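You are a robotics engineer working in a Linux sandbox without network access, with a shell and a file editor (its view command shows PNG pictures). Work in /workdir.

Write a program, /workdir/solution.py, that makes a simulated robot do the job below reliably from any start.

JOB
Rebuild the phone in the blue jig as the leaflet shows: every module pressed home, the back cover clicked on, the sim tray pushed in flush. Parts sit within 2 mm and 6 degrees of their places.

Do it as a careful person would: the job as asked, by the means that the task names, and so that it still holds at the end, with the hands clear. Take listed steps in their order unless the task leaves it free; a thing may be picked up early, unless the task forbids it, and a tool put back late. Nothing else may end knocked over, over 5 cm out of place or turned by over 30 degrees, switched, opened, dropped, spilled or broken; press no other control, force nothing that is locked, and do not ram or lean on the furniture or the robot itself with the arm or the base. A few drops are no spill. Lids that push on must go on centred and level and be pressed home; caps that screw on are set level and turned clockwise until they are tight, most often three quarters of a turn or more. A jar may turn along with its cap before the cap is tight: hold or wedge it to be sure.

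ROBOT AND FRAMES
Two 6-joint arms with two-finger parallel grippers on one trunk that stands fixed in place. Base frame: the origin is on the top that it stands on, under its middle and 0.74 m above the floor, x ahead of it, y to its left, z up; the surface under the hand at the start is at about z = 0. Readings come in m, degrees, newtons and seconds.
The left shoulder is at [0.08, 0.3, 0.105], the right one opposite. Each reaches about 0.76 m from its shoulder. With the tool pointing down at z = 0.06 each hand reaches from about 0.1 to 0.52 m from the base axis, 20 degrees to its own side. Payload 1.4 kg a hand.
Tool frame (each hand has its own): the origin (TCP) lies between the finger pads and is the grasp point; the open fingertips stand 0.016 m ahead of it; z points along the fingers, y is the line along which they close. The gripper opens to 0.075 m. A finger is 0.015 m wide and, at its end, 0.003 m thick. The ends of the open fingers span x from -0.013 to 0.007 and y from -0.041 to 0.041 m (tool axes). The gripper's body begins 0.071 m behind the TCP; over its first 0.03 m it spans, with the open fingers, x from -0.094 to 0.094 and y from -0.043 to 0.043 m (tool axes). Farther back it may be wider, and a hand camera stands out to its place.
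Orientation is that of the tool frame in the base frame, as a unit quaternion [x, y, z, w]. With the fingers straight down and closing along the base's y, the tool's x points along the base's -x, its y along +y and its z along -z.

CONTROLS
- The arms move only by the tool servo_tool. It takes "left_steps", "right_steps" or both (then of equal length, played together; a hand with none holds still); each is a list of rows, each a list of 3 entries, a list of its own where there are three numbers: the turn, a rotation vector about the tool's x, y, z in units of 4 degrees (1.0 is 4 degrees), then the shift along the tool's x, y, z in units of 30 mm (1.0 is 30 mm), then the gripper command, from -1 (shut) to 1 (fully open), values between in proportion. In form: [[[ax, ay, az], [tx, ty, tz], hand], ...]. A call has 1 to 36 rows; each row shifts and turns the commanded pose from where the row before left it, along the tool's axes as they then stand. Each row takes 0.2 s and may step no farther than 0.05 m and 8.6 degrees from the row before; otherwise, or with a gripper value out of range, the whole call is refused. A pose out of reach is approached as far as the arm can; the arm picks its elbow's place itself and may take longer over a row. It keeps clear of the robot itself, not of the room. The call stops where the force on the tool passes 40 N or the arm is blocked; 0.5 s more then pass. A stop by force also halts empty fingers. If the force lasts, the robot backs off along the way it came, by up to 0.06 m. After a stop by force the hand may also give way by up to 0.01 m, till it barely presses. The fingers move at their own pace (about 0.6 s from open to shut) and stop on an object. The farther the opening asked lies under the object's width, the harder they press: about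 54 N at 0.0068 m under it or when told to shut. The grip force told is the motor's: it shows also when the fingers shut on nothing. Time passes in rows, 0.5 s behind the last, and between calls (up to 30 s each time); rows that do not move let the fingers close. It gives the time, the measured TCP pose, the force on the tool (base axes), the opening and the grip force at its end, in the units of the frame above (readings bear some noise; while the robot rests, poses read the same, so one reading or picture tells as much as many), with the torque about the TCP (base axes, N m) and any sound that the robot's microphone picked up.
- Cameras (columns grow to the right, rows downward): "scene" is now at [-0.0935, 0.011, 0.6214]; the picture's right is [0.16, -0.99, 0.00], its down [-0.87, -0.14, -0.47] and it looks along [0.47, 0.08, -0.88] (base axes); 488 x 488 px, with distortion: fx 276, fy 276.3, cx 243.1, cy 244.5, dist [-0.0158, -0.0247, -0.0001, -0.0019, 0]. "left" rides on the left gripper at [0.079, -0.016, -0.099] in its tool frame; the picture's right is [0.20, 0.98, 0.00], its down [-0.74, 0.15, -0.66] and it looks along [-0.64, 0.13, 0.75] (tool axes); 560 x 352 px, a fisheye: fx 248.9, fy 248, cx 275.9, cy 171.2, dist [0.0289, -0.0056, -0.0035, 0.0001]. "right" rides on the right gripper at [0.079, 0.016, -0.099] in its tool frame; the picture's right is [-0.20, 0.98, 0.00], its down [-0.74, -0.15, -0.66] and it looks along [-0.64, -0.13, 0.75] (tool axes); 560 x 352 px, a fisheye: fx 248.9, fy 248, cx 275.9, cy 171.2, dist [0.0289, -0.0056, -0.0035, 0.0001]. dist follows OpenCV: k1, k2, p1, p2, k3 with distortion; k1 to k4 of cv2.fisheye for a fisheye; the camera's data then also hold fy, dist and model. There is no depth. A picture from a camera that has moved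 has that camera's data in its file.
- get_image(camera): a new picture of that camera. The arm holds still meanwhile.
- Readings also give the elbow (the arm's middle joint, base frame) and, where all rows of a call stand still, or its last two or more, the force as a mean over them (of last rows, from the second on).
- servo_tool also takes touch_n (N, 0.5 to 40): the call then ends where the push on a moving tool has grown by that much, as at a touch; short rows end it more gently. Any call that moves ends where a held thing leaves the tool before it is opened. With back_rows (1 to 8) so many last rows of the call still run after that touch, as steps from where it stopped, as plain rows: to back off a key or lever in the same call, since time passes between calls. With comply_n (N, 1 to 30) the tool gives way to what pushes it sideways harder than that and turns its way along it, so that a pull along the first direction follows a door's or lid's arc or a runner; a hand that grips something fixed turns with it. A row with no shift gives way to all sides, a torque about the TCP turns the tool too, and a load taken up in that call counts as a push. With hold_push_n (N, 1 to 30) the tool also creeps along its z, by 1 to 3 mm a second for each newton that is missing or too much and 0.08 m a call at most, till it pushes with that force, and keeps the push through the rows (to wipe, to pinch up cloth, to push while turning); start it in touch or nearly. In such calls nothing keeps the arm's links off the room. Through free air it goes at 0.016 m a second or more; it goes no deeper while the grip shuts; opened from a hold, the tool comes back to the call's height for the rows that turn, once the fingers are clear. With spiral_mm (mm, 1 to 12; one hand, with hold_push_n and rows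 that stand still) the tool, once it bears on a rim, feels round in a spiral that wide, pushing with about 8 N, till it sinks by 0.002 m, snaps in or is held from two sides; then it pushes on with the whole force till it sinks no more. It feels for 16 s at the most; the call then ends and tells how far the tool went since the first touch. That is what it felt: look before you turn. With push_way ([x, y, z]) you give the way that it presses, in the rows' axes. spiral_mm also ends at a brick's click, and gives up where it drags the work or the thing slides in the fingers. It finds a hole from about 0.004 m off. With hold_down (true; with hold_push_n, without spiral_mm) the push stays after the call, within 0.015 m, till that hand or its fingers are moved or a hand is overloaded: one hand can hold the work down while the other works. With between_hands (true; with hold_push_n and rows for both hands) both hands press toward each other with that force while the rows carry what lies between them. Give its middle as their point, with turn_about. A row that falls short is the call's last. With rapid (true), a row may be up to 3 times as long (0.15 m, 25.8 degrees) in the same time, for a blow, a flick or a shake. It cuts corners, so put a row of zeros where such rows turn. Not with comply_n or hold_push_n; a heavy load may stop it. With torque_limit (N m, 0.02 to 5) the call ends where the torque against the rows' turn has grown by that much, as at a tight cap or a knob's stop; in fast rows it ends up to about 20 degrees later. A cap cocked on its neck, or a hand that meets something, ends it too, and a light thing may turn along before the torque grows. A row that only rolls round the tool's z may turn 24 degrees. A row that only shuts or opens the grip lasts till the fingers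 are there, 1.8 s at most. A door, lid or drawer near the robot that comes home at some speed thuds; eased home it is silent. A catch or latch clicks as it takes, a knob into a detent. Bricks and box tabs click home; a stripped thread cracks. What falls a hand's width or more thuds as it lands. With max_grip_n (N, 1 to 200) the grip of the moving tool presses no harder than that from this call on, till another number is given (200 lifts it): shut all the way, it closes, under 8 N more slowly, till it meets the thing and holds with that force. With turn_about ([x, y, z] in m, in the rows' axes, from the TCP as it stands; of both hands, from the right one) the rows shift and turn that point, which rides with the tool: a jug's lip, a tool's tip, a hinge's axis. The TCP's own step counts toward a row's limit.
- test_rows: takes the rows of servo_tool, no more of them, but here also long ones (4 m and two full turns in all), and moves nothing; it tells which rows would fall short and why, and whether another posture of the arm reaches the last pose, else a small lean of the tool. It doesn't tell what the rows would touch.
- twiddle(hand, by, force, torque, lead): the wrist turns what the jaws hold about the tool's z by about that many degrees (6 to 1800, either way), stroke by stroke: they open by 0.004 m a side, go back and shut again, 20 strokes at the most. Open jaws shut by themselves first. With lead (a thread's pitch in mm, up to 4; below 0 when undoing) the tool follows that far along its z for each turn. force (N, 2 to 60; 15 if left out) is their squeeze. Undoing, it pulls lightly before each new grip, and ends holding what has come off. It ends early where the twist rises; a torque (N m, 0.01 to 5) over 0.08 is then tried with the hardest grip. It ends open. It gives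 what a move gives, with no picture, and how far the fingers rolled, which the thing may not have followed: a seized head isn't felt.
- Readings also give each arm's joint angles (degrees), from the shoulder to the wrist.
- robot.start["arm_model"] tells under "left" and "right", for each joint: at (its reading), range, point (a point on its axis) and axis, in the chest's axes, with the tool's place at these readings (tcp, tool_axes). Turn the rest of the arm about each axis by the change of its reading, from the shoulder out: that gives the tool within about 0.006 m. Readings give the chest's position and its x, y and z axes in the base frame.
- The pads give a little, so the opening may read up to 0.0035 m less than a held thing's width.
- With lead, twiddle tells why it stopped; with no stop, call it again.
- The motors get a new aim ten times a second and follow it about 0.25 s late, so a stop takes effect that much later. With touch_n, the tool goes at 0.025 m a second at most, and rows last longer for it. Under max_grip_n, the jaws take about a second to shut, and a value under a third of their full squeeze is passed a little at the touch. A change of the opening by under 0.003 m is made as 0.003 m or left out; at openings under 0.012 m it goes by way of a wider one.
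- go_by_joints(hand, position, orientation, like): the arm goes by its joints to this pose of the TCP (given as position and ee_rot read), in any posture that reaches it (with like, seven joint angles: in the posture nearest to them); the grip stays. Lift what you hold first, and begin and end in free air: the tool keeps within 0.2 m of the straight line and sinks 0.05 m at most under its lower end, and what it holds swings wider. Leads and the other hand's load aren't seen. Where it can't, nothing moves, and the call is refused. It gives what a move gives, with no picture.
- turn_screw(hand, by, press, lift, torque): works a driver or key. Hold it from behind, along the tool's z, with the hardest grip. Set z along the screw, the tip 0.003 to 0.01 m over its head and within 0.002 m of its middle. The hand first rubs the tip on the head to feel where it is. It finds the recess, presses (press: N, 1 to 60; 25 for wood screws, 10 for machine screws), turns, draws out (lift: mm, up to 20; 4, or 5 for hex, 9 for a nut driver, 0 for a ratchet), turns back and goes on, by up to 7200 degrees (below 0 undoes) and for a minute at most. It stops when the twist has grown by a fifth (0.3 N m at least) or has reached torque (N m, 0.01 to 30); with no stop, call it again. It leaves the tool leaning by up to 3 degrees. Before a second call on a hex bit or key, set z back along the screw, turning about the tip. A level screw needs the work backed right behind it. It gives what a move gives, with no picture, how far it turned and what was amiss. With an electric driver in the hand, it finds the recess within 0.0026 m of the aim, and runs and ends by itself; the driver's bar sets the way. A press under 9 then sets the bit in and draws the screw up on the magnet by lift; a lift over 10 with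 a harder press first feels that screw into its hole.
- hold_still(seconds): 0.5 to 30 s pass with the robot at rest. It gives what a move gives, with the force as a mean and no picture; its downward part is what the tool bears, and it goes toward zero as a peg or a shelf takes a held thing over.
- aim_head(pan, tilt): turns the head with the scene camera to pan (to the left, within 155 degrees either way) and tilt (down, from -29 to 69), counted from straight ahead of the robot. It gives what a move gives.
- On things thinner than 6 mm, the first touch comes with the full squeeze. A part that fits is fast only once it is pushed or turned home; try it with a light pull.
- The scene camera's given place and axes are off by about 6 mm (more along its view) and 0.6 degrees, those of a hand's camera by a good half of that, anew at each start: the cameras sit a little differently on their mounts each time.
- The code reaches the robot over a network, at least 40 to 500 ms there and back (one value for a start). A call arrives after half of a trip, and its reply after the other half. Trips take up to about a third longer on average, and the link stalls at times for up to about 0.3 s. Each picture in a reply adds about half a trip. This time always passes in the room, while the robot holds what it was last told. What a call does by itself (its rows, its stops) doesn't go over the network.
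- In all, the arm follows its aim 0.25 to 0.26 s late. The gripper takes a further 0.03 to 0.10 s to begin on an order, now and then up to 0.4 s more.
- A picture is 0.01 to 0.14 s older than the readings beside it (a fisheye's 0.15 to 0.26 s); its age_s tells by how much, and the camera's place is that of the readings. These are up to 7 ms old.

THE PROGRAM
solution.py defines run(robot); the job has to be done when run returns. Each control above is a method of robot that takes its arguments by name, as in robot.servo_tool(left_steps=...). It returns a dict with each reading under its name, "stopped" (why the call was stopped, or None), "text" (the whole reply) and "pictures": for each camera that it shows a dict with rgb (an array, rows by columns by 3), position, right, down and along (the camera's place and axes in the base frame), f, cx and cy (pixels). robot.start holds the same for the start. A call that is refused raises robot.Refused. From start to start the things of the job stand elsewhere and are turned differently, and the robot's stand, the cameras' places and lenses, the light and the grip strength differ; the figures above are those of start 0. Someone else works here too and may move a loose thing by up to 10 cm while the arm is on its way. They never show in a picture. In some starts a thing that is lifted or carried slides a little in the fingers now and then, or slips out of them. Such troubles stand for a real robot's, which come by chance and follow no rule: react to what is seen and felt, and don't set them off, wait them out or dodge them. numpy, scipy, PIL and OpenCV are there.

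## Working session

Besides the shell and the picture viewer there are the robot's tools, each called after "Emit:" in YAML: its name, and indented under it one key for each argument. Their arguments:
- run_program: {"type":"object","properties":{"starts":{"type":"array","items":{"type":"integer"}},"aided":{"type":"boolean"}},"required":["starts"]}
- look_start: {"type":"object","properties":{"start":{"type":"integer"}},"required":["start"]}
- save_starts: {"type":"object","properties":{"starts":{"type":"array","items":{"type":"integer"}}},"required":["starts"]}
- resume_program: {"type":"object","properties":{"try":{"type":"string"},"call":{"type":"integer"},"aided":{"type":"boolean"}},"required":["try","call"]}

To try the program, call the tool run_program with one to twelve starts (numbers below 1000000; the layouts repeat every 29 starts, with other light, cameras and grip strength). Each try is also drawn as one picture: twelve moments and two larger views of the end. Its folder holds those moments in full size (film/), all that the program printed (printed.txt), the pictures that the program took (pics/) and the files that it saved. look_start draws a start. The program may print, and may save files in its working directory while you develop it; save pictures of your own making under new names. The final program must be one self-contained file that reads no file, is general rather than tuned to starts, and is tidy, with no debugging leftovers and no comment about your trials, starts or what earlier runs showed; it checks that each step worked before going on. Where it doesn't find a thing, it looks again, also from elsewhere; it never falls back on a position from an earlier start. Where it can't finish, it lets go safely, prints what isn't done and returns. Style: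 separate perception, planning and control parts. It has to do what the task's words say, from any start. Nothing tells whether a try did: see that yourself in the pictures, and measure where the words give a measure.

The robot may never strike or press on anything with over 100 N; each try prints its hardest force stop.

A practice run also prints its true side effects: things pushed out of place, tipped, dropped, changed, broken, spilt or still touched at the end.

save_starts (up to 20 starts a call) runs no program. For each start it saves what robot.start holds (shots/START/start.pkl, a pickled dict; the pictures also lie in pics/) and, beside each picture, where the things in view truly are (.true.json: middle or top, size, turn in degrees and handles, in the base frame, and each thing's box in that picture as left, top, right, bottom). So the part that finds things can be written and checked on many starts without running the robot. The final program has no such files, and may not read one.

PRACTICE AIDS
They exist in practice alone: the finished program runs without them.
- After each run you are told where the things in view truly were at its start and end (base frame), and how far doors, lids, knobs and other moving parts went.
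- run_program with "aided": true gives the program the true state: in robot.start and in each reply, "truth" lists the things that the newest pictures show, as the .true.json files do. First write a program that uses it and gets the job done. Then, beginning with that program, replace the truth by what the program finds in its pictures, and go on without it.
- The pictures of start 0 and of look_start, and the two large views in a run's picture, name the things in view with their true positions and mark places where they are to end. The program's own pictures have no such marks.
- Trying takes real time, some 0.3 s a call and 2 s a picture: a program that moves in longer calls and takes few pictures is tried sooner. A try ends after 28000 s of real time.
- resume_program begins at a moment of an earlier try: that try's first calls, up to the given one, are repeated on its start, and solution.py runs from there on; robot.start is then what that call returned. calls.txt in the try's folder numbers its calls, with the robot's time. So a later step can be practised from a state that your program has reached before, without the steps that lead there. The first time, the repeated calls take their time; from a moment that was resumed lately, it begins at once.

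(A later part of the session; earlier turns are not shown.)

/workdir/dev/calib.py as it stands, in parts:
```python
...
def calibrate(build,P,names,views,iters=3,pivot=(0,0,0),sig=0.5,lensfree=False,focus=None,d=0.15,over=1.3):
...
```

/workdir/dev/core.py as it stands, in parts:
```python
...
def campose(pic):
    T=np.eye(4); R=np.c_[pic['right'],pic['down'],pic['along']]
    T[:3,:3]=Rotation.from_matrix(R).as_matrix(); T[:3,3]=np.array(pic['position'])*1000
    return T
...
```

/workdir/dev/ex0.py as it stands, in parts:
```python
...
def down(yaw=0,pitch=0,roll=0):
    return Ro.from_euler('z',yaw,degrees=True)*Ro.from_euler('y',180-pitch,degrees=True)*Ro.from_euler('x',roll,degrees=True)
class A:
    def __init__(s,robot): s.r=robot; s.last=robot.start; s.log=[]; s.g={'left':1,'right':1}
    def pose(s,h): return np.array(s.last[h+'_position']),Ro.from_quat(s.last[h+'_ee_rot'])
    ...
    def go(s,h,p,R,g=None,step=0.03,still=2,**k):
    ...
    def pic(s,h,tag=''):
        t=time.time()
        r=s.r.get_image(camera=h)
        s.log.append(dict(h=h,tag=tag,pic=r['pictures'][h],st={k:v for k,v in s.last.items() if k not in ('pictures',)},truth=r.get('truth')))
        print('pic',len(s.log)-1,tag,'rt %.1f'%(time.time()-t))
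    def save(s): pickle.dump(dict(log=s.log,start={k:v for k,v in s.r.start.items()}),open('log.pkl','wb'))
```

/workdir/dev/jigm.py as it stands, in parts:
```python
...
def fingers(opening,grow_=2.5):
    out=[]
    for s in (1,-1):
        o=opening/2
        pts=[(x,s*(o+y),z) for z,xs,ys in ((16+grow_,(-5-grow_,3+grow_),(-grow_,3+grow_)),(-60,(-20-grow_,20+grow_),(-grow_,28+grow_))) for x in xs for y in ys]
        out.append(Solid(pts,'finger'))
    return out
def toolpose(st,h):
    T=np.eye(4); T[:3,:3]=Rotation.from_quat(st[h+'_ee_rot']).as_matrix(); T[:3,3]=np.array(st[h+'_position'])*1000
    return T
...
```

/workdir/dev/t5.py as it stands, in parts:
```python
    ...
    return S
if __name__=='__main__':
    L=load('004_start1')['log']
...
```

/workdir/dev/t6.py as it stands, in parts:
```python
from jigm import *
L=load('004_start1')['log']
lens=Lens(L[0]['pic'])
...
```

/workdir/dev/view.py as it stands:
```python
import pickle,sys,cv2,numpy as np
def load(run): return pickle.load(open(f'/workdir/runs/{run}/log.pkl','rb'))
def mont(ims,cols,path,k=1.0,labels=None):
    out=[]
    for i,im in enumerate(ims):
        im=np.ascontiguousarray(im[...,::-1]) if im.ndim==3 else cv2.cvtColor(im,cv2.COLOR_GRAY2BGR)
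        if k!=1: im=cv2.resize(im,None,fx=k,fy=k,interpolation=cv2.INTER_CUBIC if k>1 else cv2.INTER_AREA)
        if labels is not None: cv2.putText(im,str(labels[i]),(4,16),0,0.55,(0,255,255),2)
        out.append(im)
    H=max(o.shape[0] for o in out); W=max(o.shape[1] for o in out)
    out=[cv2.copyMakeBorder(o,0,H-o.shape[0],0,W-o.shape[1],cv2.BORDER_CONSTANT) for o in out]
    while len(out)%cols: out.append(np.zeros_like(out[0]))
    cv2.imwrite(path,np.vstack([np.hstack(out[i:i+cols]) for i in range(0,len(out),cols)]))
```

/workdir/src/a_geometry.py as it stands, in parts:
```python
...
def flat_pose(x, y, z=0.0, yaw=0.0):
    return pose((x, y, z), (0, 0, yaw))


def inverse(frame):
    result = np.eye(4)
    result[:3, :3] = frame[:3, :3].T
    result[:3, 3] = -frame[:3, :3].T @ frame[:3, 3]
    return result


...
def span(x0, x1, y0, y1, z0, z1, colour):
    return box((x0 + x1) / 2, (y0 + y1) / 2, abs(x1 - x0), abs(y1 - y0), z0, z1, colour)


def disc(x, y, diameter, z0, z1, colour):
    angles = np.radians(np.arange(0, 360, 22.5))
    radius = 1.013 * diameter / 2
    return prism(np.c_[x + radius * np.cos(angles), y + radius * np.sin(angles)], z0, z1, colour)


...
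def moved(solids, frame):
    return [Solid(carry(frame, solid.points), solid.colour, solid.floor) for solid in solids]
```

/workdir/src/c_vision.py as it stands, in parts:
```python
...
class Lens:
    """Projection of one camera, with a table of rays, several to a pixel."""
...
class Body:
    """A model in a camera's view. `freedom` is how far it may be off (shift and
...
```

View /tmp/a.png

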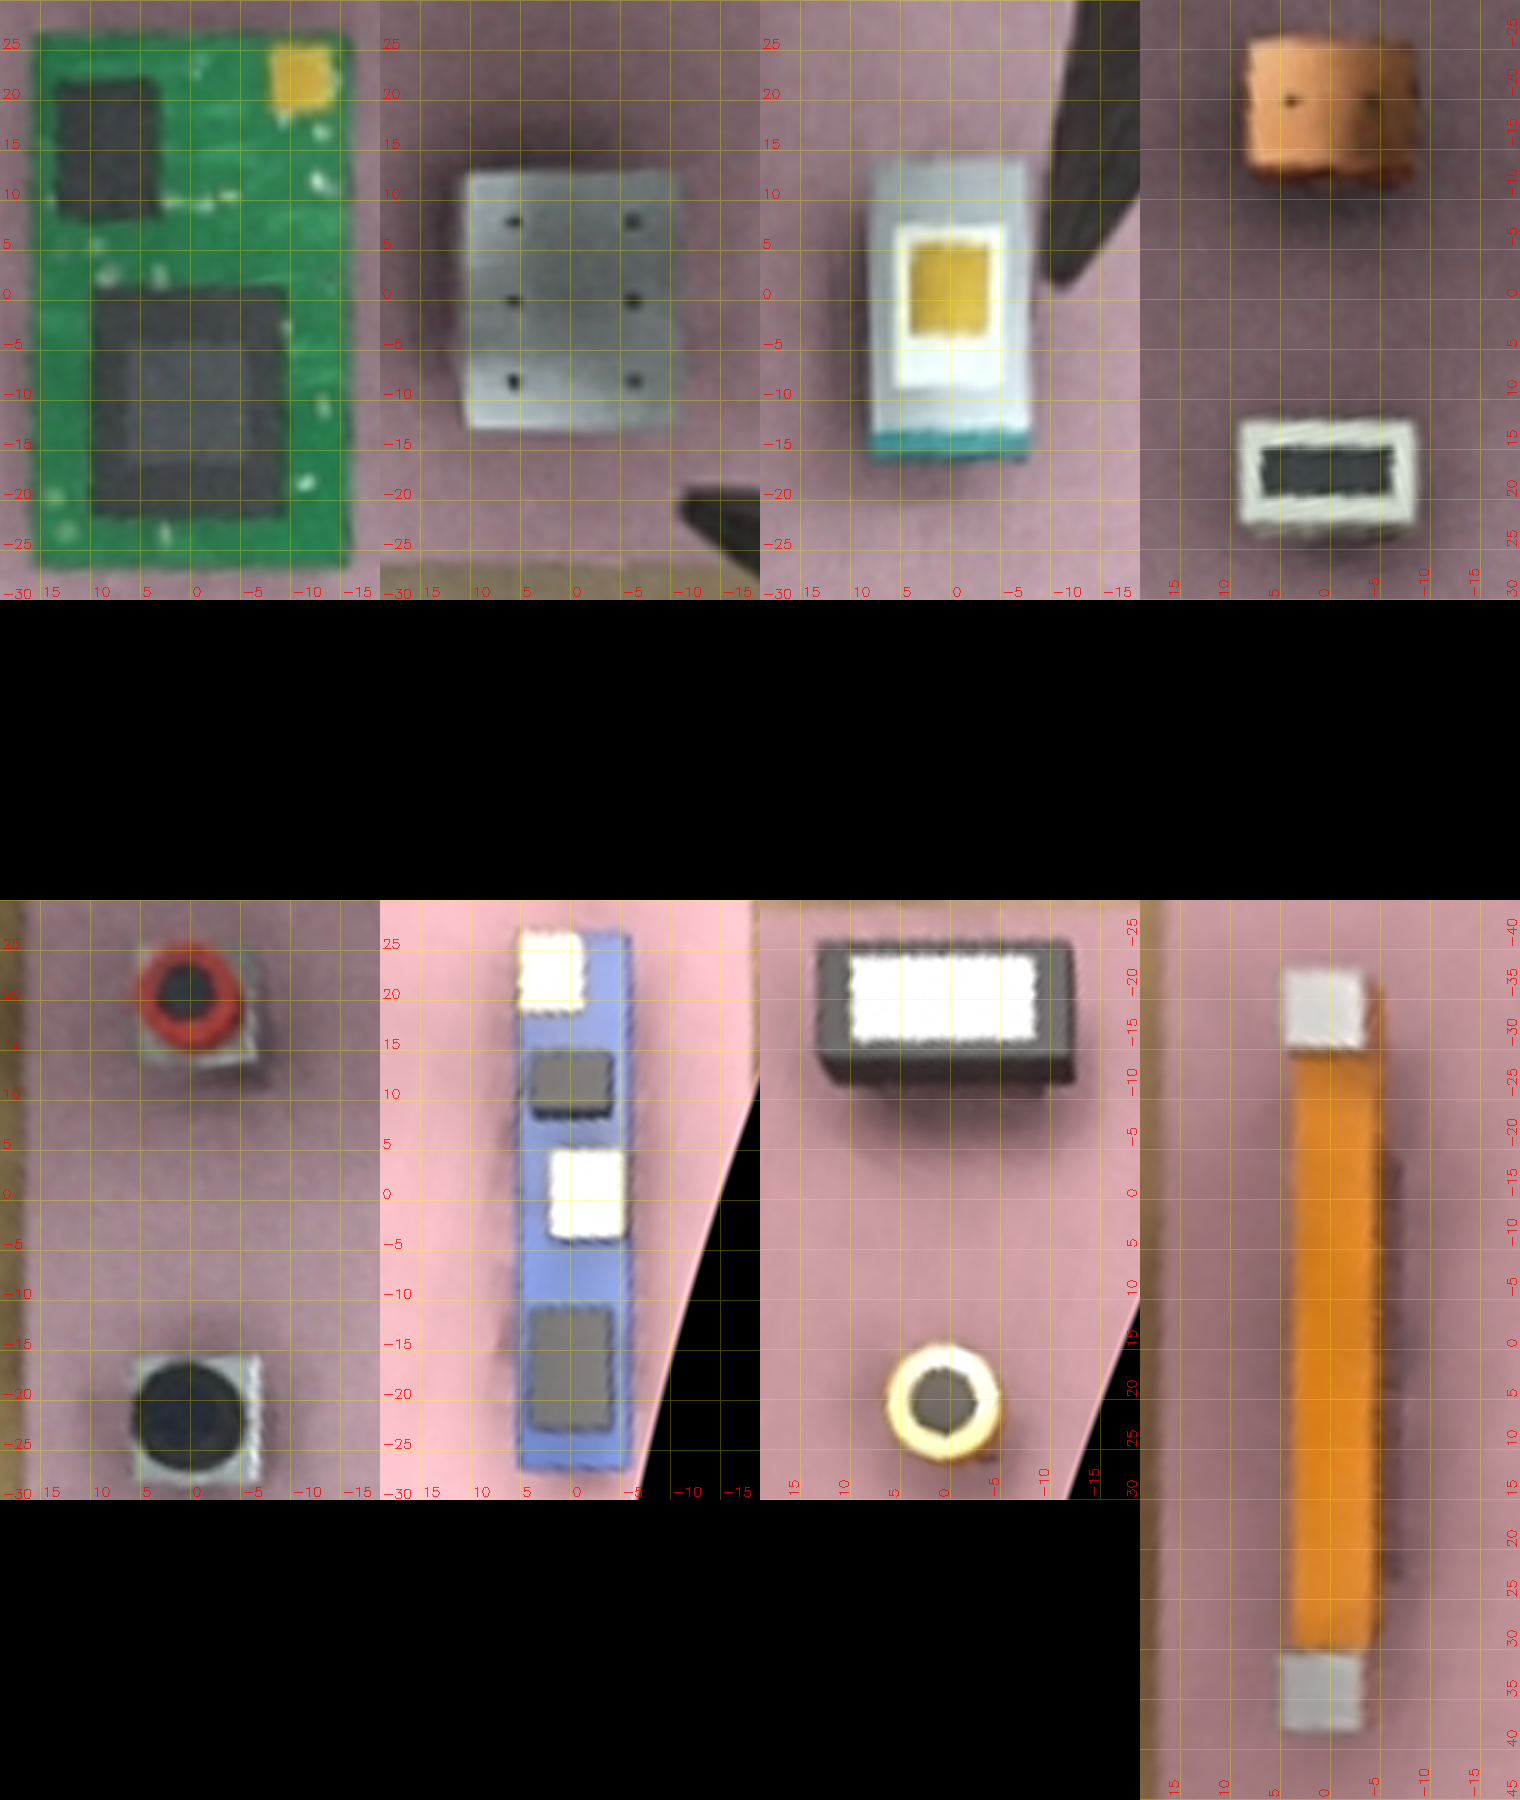

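```bash
cd /workdir/dev; cat > partm.py <<'E'
from calib import *
BP=dict(mz=4,mx=170,my=120,post=0.6,
 mb_x=-45,mb_y=30,mb_t=1.2,mb_cx=-10,mb_cy=0.3,mb_cl=23,mb_cw=19,mb_ch=2.6,mb_dl=12,mb_dw=12,mb_dh=2.8,mb_rx=15,mb_ry=8.3,mb_rl=14,mb_rw=10,mb_rh=2.6,mb_px=22,mb_py=-11,mb_pl=7,mb_pw=6,mb_ph=1.8,mb_l=54,mb_w=32,
 sh_x=-55,sh_y=-28,sh_l=26,sh_w=22,sh_h=2.8,sh_r=1.2, rs_x=60,rs_y=-40,rs_l=17,rs_w=13,rs_h=2.8,
 ep_x=60,ep_y=-2,ep_l=17,ep_w=10,ep_h=6,ep_gl=13,ep_gw=5,
 lc_x=18,lc_y=36,lc_l=13,lc_h=5.5,lc_d=11,lc_t=7.7,lc_g=6.5, sc_x=60,sc_y=36,sc_l=12,sc_h=5.5,sc_d=10.5,sc_t=7.7,sc_g=6,
 tr_x=2,tr_y=-28,tr_a=-16,tr_b=-13.5,tr_c=14,tr_w=15.5,tr_h=1.4,tr_cw=16,tr_ch=2,tr_c0=0,tr_s0=-9,tr_s1=7,tr_sw=11,tr_sh=1.7,tr_g0=-4,tr_g1=5.5,tr_gw=8)
MP=dict(mz=4,mx=170,my=120,post=0.6,
 bt_x=-46,bt_y=24,bt_l=43,bt_w=47,bt_h=5.8,bt_y0=18,bt_r=1,
 po_x=-45,po_y=-42,po_l=54,po_w=11,po_t=1.2,po_px=22,po_py=2,po_pl=7,po_pw=6,po_ph=1.8,po_ax=12,po_al=6,po_aw=8,po_ah=3.2,po_uy=-1.5,po_ul=9,po_uw=7.5,po_uh=4.5,po_bx=-17,po_bl=12,po_bw=8,po_bh=3.2,
 sp_x=14,sp_y=-42,sp_l=26,sp_w=12,sp_h=6.8,sp_gl=18,sp_gw=8, mo_x=14,mo_y=-2,mo_d=12,mo_h=5.8,mo_g=7,
 st_x=60,st_y=4,st_l=76,st_w=8,st_z0=0,st_z1=3,st_pl=7.5,st_pw=8,st_p0=3,st_p1=5)
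def parts_b(p):
    g=type('P',(),p); d={}
    d['mb']=[box(0,0,g.mb_l,g.mb_w,0,g.mb_t,'green'),box(g.mb_cx,g.mb_cy,g.mb_cl,g.mb_cw,1,g.mb_ch,'chip'),box(g.mb_cx,g.mb_cy,g.mb_dl,g.mb_dw,1,g.mb_ch+0.1,'die'),box(g.mb_rx,g.mb_ry,g.mb_rl,g.mb_rw,1,g.mb_rh,'chip'),box(g.mb_px,g.mb_py,g.mb_pl,g.mb_pw,1,g.mb_ph,'gold')]
    d['sh']=[box(0,0,g.sh_l,g.sh_w,0,g.sh_h,'steel',g.sh_r)]+[box(x,y,1.1,1.1,1,g.sh_h+0.03,'black') for x in (-8,0,8) for y in (-6,6)]
    d['rs']=[box(0,0,g.rs_l,g.rs_w,0,g.rs_h,'copper',g.sh_r)]+[box(x,0,1.1,1.1,1,g.rs_h+0.03,'black') for x in (-4,4)]
    d['ep']=[box(0,0,g.ep_l,g.ep_w,0,g.ep_h,'white',0.8),box(0,0,g.ep_gl,g.ep_gw,1,g.ep_h+0.1,'chip')]
    d['lc']=[box(0,0,g.lc_l,g.lc_l,0,g.lc_h,'steel'),disc(0,0,g.lc_d,1,g.lc_t,'black'),disc(0,0,g.lc_g,1,g.lc_t+0.1,'glass')]
    d['sc']=[box(0,0,g.sc_l,g.sc_l,0,g.sc_h,'steel'),disc(0,0,g.sc_d,1,g.sc_t,'red'),disc(0,0,g.sc_g,1,g.sc_t+0.1,'glass')]
    d['tr']=[span(g.tr_b,g.tr_c,-g.tr_w/2,g.tr_w/2,0,g.tr_h,'steel'),span(g.tr_a,g.tr_b,-g.tr_cw/2,g.tr_cw/2,g.tr_c0,g.tr_ch,'teal'),span(g.tr_s0,g.tr_s1,-g.tr_sw/2,g.tr_sw/2,0.5,g.tr_h+0.1,'white'),span(g.tr_g0,g.tr_g1,-g.tr_gw/2,g.tr_gw/2,0.5,g.tr_h+0.15,'gold')]
    return d
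def parts_m(p):
    g=type('P',(),p); d={}
    d['bt']=[span(-g.bt_l/2,g.bt_l/2,-g.bt_w/2,g.bt_y0,0,g.bt_h,'chip'),span(-g.bt_l/2,g.bt_l/2,g.bt_y0,g.bt_w/2,0,g.bt_h,'yellow')]
    d['po']=[box(0,0,g.po_l,g.po_w,0,g.po_t,'navy'),box(g.po_px,g.po_py,g.po_pl,g.po_pw,0.5,g.po_ph,'gold'),box(g.po_ax,0,g.po_al,g.po_aw,0.5,g.po_ah,'chip'),box(0,g.po_uy,g.po_ul,g.po_uw,0.5,g.po_uh,'steel'),box(g.po_bx,0,g.po_bl,g.po_bw,0.5,g.po_bh,'chip')]
    d['sp']=[box(0,0,g.sp_l,g.sp_w,0,g.sp_h,'black',1),box(0,0,g.sp_gl,g.sp_gw,1,g.sp_h+0.1,'steel')]
    d['mo']=[disc(0,0,g.mo_d,0,g.mo_h,'gold'),disc(0,0,g.mo_g,1,g.mo_h+0.1,'chip')]
    d['st']=[box(0,0,g.st_w,g.st_l,g.st_z0,g.st_z1,'orange')]+[box(0,s*(g.st_l-g.st_pl)/2,g.st_pw,g.st_pl,g.st_z1,g.st_p1,'steel') for s in (1,-1)]
    return d
def rest(p):
    S=[box(0,0,p['mx'],p['my'],0,p['mz'],'pink')]
    for n,sol in (parts_b(p) if 'mb_x' in p else parts_m(p)).items():
        pts=np.vstack([s.points for s in sol]); sz=np.round(np.ptp(pts,axis=0)); x,y=p[n+'_x'],p[n+'_y']
        S.append(box(x,y,p.get(n+'_a',0)*0+sz[0]*0.6+p.get(n+'_dpx',0),sz[1]*0.6+p.get(n+'_dpy',0),p['mz'],14,'post')); S+=moved(sol,flat_pose(x,y,14))
    return S
if __name__=='__main__':
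    L=load('004_start1')['log']; lens=Lens(L[0]['pic']); res={}
    for tag,P in (('brd',BP),('mod',MP)):
        P=dict(P)
        for n in [k[:2] for k in P if k.endswith('_x')]: P[n+'_dpx']=0; P[n+'_dpy']=0
        views=[]
        for i,T in pickle.load(open('rv.pkl','rb')):
            l=L[i]; C=inverse(campose(l['pic']))
            if l['tag']==tag: views.append(dict(i=i,lens=lens,img=l['pic']['rgb'].astype(np.float32),pose=T,others=[Body(fingers(75),C@toolpose(l['st'],l['h']),mask=True)]))
        P=calibrate(rest,P,[n for n in P if n not in ('post','mx','my','mb_dh','tr_x','tr_sh','bt_r','st_p0')],views,7,(0,0,14))
        res[tag]=(P,[(v['i'],v['pose']) for v in views])
    pickle.dump(res,open('rv2.pkl','wb'))
E
export OMP_NUM_THREADS=1 OPENBLAS_NUM_THREADS=1; (python3 partm.py > partm.out 2>&1 &)
cd ..; sed -i 's/^        print(h,.goal./        s.out.write(" ".join(map(str,(h,"goal",np.round(p,4),"err",np.round((q-p)*1000,1),s.last["stopped"],s.last[h+"_force"],extra)))+"\\n"); s.out.flush()\n        if 0: print(h,"goal"/; s/^        print(.pic.,.*//; s/s.log=\[\];/s.log=[]; s.out=open("moves.txt","w");/' dev/ex0.py
cat dev/ex0.py - > solution.py <<'E'
def run(robot):
    a=A(robot)
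    T={t['name']:t for t in robot.start['truth']}
    J=np.array([0.268,0.12,0]); C=np.array(T['back cover']['centre'])*[1,1,0]
    h='left'
    a.go(h,[0.33,0.2,0.10],down(0))
    for yaw,pitch,d in [(0,0,[0.04,0,0.055]),(0,0,[0.02,0.03,0.055]),(0,0,[0.02,-0.04,0.055]),(0,25,[0.05,0.0,0.06]),(0,40,[0.05,0.04,0.07]),(0,40,[0.05,-0.04,0.07]),(0,45,[-0.04,0.03,0.04]),(0,35,[-0.045,0.03,0.04]),(0,0,[0,0,0.07]),(-45,0,[0.03,-0.02,0.055]),(-90,0,[0,0.02,0.055]),(-90,0,[0,-0.06,0.055]),(-90,30,[0,-0.02,0.06]),(-90,30,[0,-0.1,0.06]),(-135,0,[-0.03,-0.02,0.055]),(-150,25,[-0.04,-0.02,0.06]),(-50,0,[0,0,0.07]),(60,0,[0.02,0.02,0.055]),(70,25,[0.02,0.02,0.06])]:
        a.go(h,J+d,down(yaw,pitch)); a.pic(h,'jig')
    a.go(h,J+[0.02,0,0.06],down(0)); a.pic(h,'rep')
    for d in ([3,0,0],[-3,0,0],[0,3,0],[0,-3,0],[0,0,-8],[0,0,3],[1,0,0],[0,1,0],[-1,0,0],[0,-1,0],[0,0,20],[0,0,-20],[0,20,0],[0,-20,0]):
        p,R=a.pose(h); a.go(h,p+np.array(d)/1000,down(0)); a.pic(h,'rep')
    for yaw,pitch,d in [(0,0,[0.03,0,0.05]),(-40,0,[0.03,-0.02,0.04]),(-40,25,[0.0,0,0.04]),(-130,0,[-0.02,-0.02,0.05]),(-130,25,[-0.0,0.0,0.04])]:
        a.go(h,C+d,down(yaw,pitch)); a.pic(h,'cov')
    # fingers seen by the other hand
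    a.go(h,[0.30,0.06,0.08],down(-90))
    a.go('right',[0.30,-0.1,0.08],down(90))
    a.go('right',[0.30,-0.03,0.09],down(90,20))
    for yaw,g in ((-90,1),(-90,-0.4),(-90,-1),(-135,0),(-45,0),(0,-1),(0,0.2)):
        a.go(h,[0.30,0.06,0.075],down(yaw),g=g,still=4); a.pic('right','fing'); a.pic('left','fing')
    a.go('right',[0.30,-0.2,0.1],down(0))
    a.go(h,[0.33,0.15,0.1],down(0),g=1)
    for y,z in ((0.22,0.19),(0.13,0.19),(0.2,0.13),(0.1,0.13)):
        a.go(h,[0.46,y,z],down(0,45)); a.pic(h,'leaf')
    a.go(h,[0.33,0.3,0.1],down(0))
    a.save()
E
```

```text
(no output)
```

Emit:
run_program:
  starts: [17]
  aided: true

```text
start 17: the program ran to its end; ended at 138 s after 114 calls; force stops 0; side effects: none; picture: runs/005_start17/film.png
truly, at the start (base frame, m): earpiece middle [0.338, 0.333, 0.017], turned -106.0 degrees; phone battery middle [0.192, -0.087, 0.017], turned -70.0 degrees; loaded sim tray middle [0.275, 0.324, 0.015], turned -106.0 degrees; main board middle [0.246, 0.393, 0.016], turned -106.0 degrees; shield plate middle [0.22, 0.34, 0.015], turned -106.0 degrees; radio shield middle [0.328, 0.296, 0.015], turned -106.0 degrees; large camera middle [0.308, 0.381, 0.018], turned -106.0 degrees; small camera middle [0.349, 0.369, 0.018], turned -106.0 degrees; port board middle [0.215, -0.149, 0.016], turned -70.0 degrees; loudspeaker middle [0.27, -0.129, 0.017], turned -70.0 degrees; link strip middle [0.298, -0.071, 0.017], turned -70.0 degrees; back cover middle [0.381, 0.077, 0.004], turned -129.0 degrees; board rest middle [0.281, 0.351, 0.008], turned -106.0 degrees; thumb nut middle [0.368, 0.49, 0.015], turned 90.0 degrees; thumb nut middle [0.428, 0.49, 0.015], turned 90.0 degrees; open phone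 frame middle [0.268, 0.12, 0.026], turned -90.0 degrees
truly, at the end (base frame, m): earpiece middle [0.338, 0.333, 0.017], turned -106.0 degrees; vibration motor middle [0.257, -0.092, 0.017], turned -70.0 degrees; phone battery middle [0.192, -0.087, 0.017], turned -70.0 degrees; loaded sim tray middle [0.275, 0.324, 0.015], turned -106.0 degrees; main board middle [0.246, 0.393, 0.016], turned -106.0 degrees; shield plate middle [0.22, 0.34, 0.015], turned -106.0 degrees; radio shield middle [0.328, 0.296, 0.015], turned -106.0 degrees; large camera middle [0.308, 0.381, 0.018], turned -106.0 degrees; port board middle [0.215, -0.149, 0.016], turned -70.0 degrees; loudspeaker middle [0.27, -0.129, 0.017], turned -70.0 degrees; link strip middle [0.298, -0.071, 0.017], turned -70.0 degrees; back cover middle [0.381, 0.077, 0.004], turned -129.0 degrees; board rest middle [0.281, 0.351, 0.008], turned -106.0 degrees; module rest middle [0.243, -0.095, 0.007], turned -70.0 degrees; open phone frame middle [0.268, 0.12, 0.026], turned -90.0 degrees; thumb nut middle [0.368, 0.49, 0.015], turned 90.0 degrees
```

```bash
cd /workdir; cat dev/partm.out | grep -v '^it [0-5]'; d=$(ls -d runs/* | tail -1); grep -v '\[\]$' $d/moves.txt | cut -c1-200
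```

```text
it 6 match 0.868 maxstep 0.98 7s
mz=5.49, mb_x=-45.09, mb_y=30.0, mb_t=1.62, mb_cx=-10.03, mb_cy=-0.11, mb_cl=22.98, mb_cw=19.07, mb_ch=3.69, mb_dl=12.15, mb_dw=12.28, mb_rx=14.99, mb_ry=7.93, mb_rl=13.73, mb_rw=9.84, mb_rh=3.56, mb_px=22.33, mb_py=-11.21, mb_pl=6.59, mb_pw=6.05, mb_ph=1.88, mb_l=53.7, mb_w=32.2, sh_x=-55.04, sh_y=-28.3, sh_l=26.12, sh_w=22.1, sh_h=3.07, sh_r=1.5, rs_x=60.12, rs_y=-40.17, rs_l=16.8, rs_w=12.89, rs_h=2.73, ep_x=60.27, ep_y=-2.16, ep_l=17.11, ep_w=9.93, ep_h=5.96, ep_gl=12.83, ep_gw=4.82, lc_x=18.05, lc_y=35.92, lc_l=12.53, lc_h=5.21, lc_d=10.86, lc_t=7.89, lc_g=6.69(0.1), sc_x=60.32, sc_y=36.03, sc_l=11.5, sc_h=5.05, sc_d=10.14, sc_t=7.81, sc_g=5.75, tr_y=-28.3, tr_a=-15.09, tr_b=-12.59, tr_c=15.11, tr_w=16.2, tr_h=1.46, tr_cw=15.99(0.1), tr_ch=1.72, tr_c0=-0.02, tr_s0=-8.01, tr_s1=7.84, tr_sw=10.96, tr_g0=-2.77, tr_g1=6.33, tr_gw=7.71, mb_dpx=4.9(0.2), mb_dpy=4.27(0.1), sh_dpx=1.62(0.1), sh_dpy=1.5(0.1), rs_dpx=0.15(0.1), rs_dpy=0.44(0.1), ep_dpx=1.17(0.1), ep_dpy=1.25, lc_dpx=0.97(0.1), lc_dpy=0.53(0.1), sc_dpx=0.5(0.1), sc_dpy=0.74(0.1), tr_dpx=1.76(0.1), tr_dpy=1.9(0.1)
it 6 match 0.881 maxstep 0.79 4s
mz=5.36, bt_x=-46.19, bt_y=24.31, bt_l=42.48, bt_w=47.21, bt_h=5.96, bt_y0=17.43, po_x=-45.17, po_y=-42.21, po_l=53.68, po_w=11.58, po_t=1.37, po_px=22.33, po_py=2.22, po_pl=7.69, po_pw=6.41, po_ph=2.46, po_ax=11.04, po_al=5.96, po_aw=7.89, po_ah=4.33, po_uy=-1.53, po_ul=8.42, po_uw=7.41, po_uh=4.22, po_bx=-17.14, po_bl=11.9, po_bw=7.96, po_bh=4.36, sp_x=14.17, sp_y=-42.2, sp_l=25.68, sp_w=11.9, sp_h=6.42, sp_gl=18.31, sp_gw=8.32, mo_x=14.14, mo_y=-1.92, mo_d=11.32, mo_h=5.71, mo_g=6.96, st_x=60.39, st_y=4.05, st_l=76.03, st_w=8.43, st_z0=-0.15, st_z1=2.24, st_pl=7.66, st_pw=7.89, st_p1=4.57, bt_dpx=2.12(0.5), bt_dpy=4.9(0.3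), po_dpx=2.21(0.2), po_dpy=0.65, sp_dpx=2.23(0.1), sp_dpy=0.49, mo_dpx=0.99(0.1), mo_dpy=0.88, st_dpx=0.58, st_dpy=1.77(0.1)
right goal [ 0.3  -0.1   0.08] err [ 25.1 -52.1  12.1] None [0.4, -0.4, 0.3] ['right hand out of reach, approached as far as the arm can: row 10 (row 10: the arm would meet the other arm; short by 0.0
right goal [ 0.3  -0.03  0.09] err [  24.9 -121.7    2.3] None [0.6, -0.6, 0.0] ['right hand out of reach, approached as far as the arm can: row 1 (row 1: the arm would meet the other arm; short by 0.
left goal [0.3   0.06  0.075] err [-4.   2.6  0.3] None [0.1, 0.4, 0.1] ['left hand out of reach, approached as far as the arm can: row 8 (row 8: the arm would meet the other arm; short by 0.001 m and
left goal [0.3   0.06  0.075] err [-4.2  2.4  0.2] None [-1.8, 1.7, -0.4] ['left hand out of reach, approached as far as the arm can: row 1 (row 1: the arm would meet the other arm; short by 0.0 m and
left goal [0.3   0.06  0.075] err [-3.4  1.9  0.3] None [-1.2, 1.1, -1.2] ['left hand out of reach, approached as far as the arm can: row 1 (row 1: the arm would meet the other arm; short by 0.001 m a
```

```bash
cd /workdir/dev; python3 -c "
from view import *
L=load('005_start17')['log']
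print([(i,l['tag'],l['h'][0]) for i,l in enumerate(L) if l['tag'] in('fing','leaf','cov')])
def crop(i,x0,y0,x1,y1): return L[i]['pic']['rgb'][::-1,::-1][y0:y1,x0:x1]
def gam(im): return (255*(im/255.)**0.6).astype(np.uint8)
ids=[39,43,49,51]
mont([gam(crop(i,220,90,380,230)) for i in ids],4,'/tmp/a.png',3,ids)
ids=[53,54,55,56]
mont([crop(i,100,100,500,352) for i in ids],2,'/tmp/b.png',2.2,ids)
"
```

```text
[(34, 'cov', 'l'), (35, 'cov', 'l'), (36, 'cov', 'l'), (37, 'cov', 'l'), (38, 'cov', 'l'), (39, 'fing', 'r'), (40, 'fing', 'l'), (41, 'fing', 'r'), (42, 'fing', 'l'), (43, 'fing', 'r'), (44, 'fing', 'l'), (45, 'fing', 'r'), (46, 'fing', 'l'), (47, 'fing', 'r'), (48, 'fing', 'l'), (49, 'fing', 'r'), (50, 'fing', 'l'), (51, 'fing', 'r'), (52, 'fing', 'l'), (53, 'leaf', 'l'), (54, 'leaf', 'l'), (55, 'leaf', 'l'), (56, 'leaf', 'l')]
```

View /tmp/a.png

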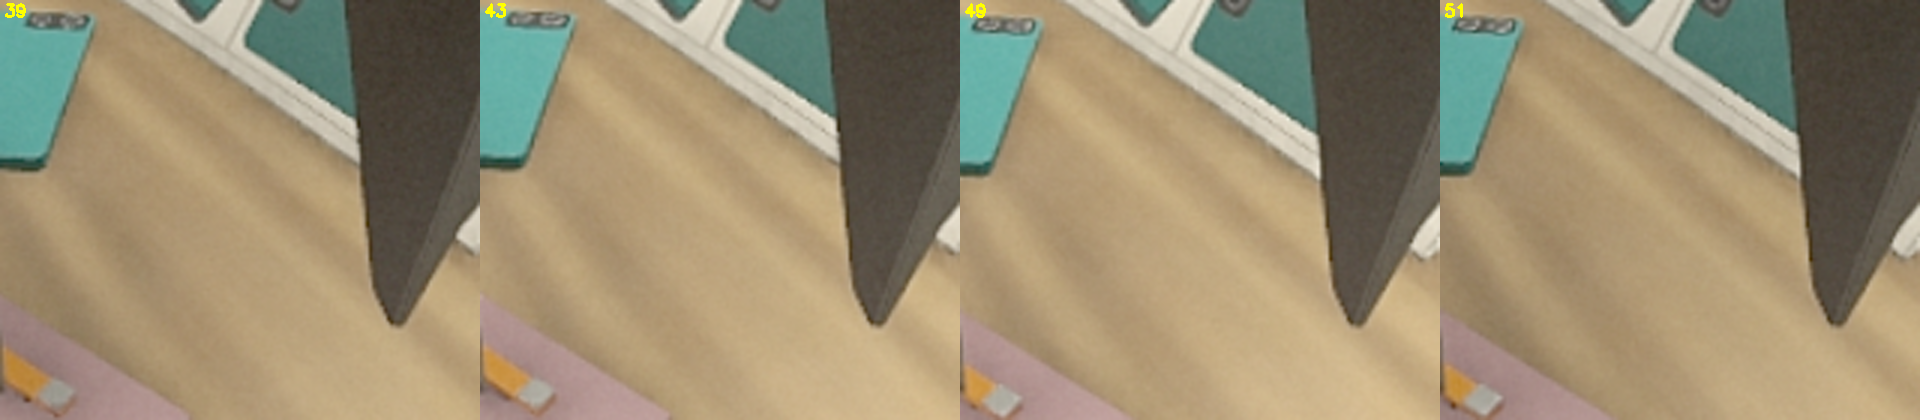

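View /tmp/b.png

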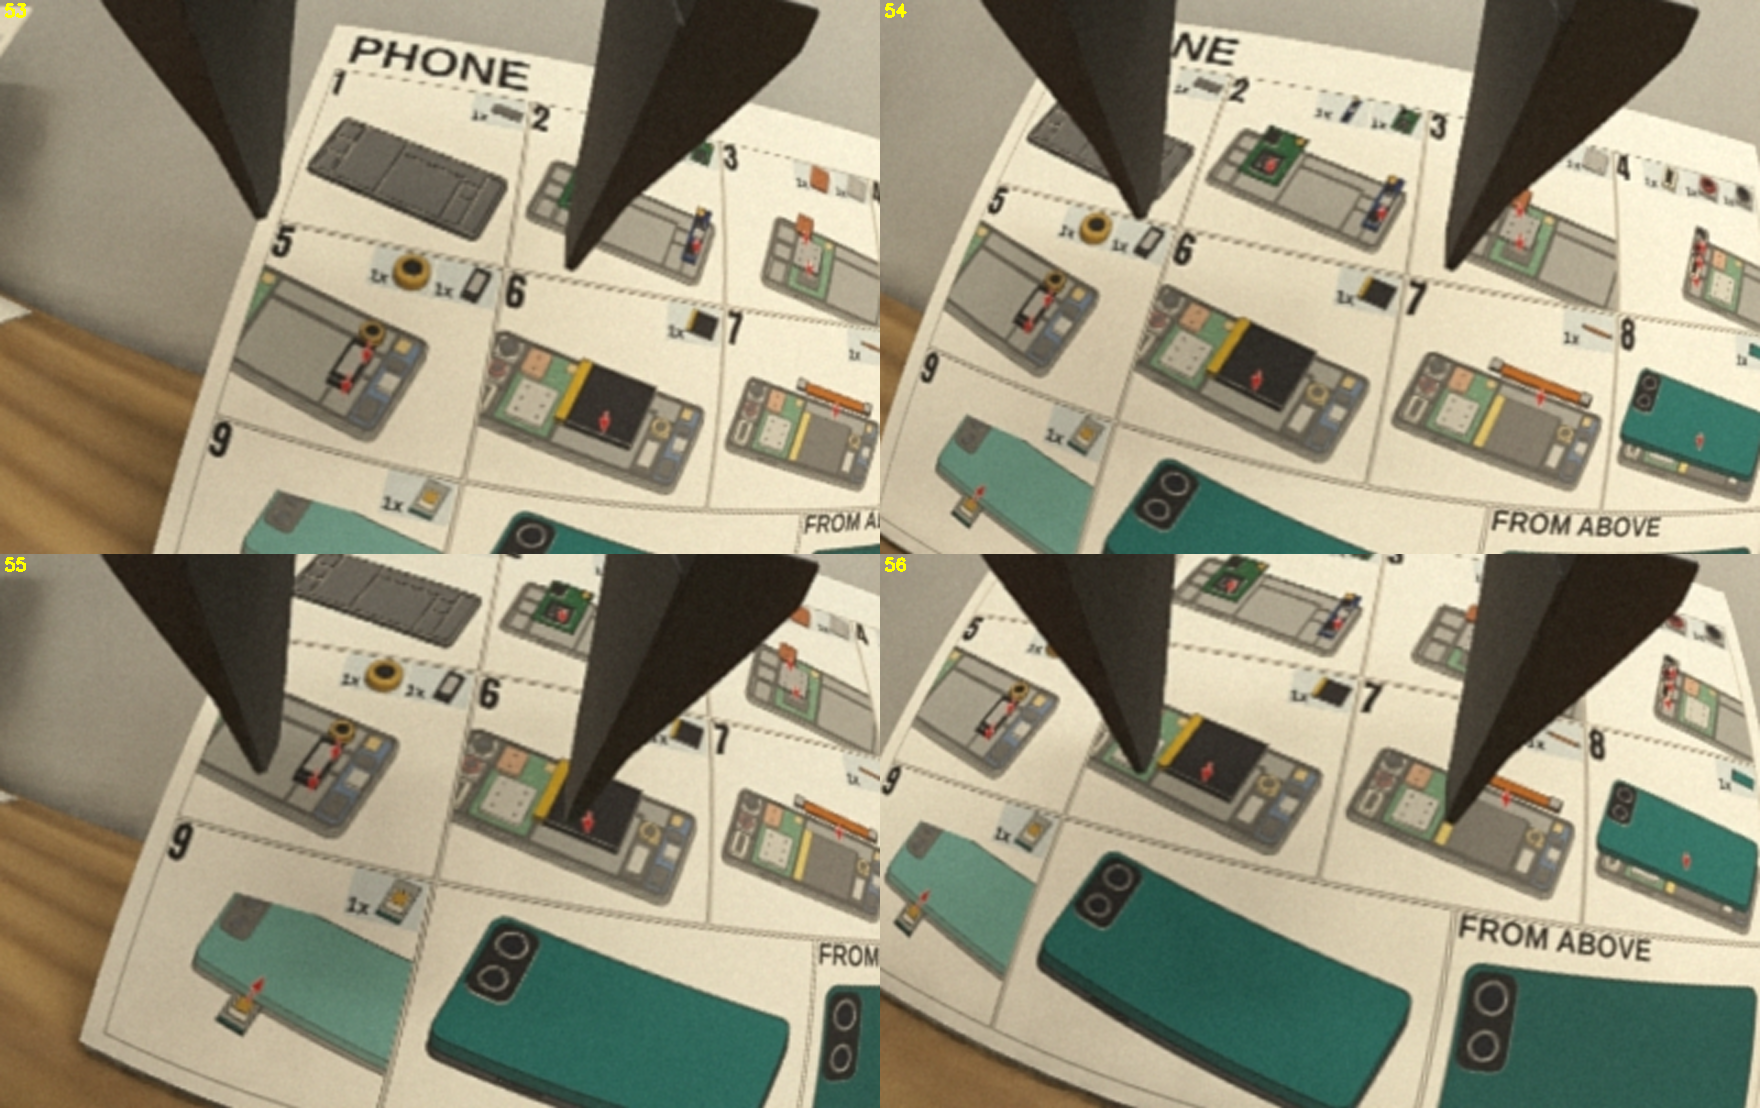

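```bash
cd /workdir/dev; python3 -c "
from view import *
L=load('005_start17')['log']
def crop(i,x0,y0,x1,y1): return L[i]['pic']['rgb'][::-1,::-1][y0:y1,x0:x1]
def gam(im): return (255*(im/255.)**0.6).astype(np.uint8)
ids=[39,43,49,51]
mont([gam(crop(i,40,20,220,150)) for i in ids],4,'/tmp/a.png',2.6,ids)
"
```

```text
(no output)
```

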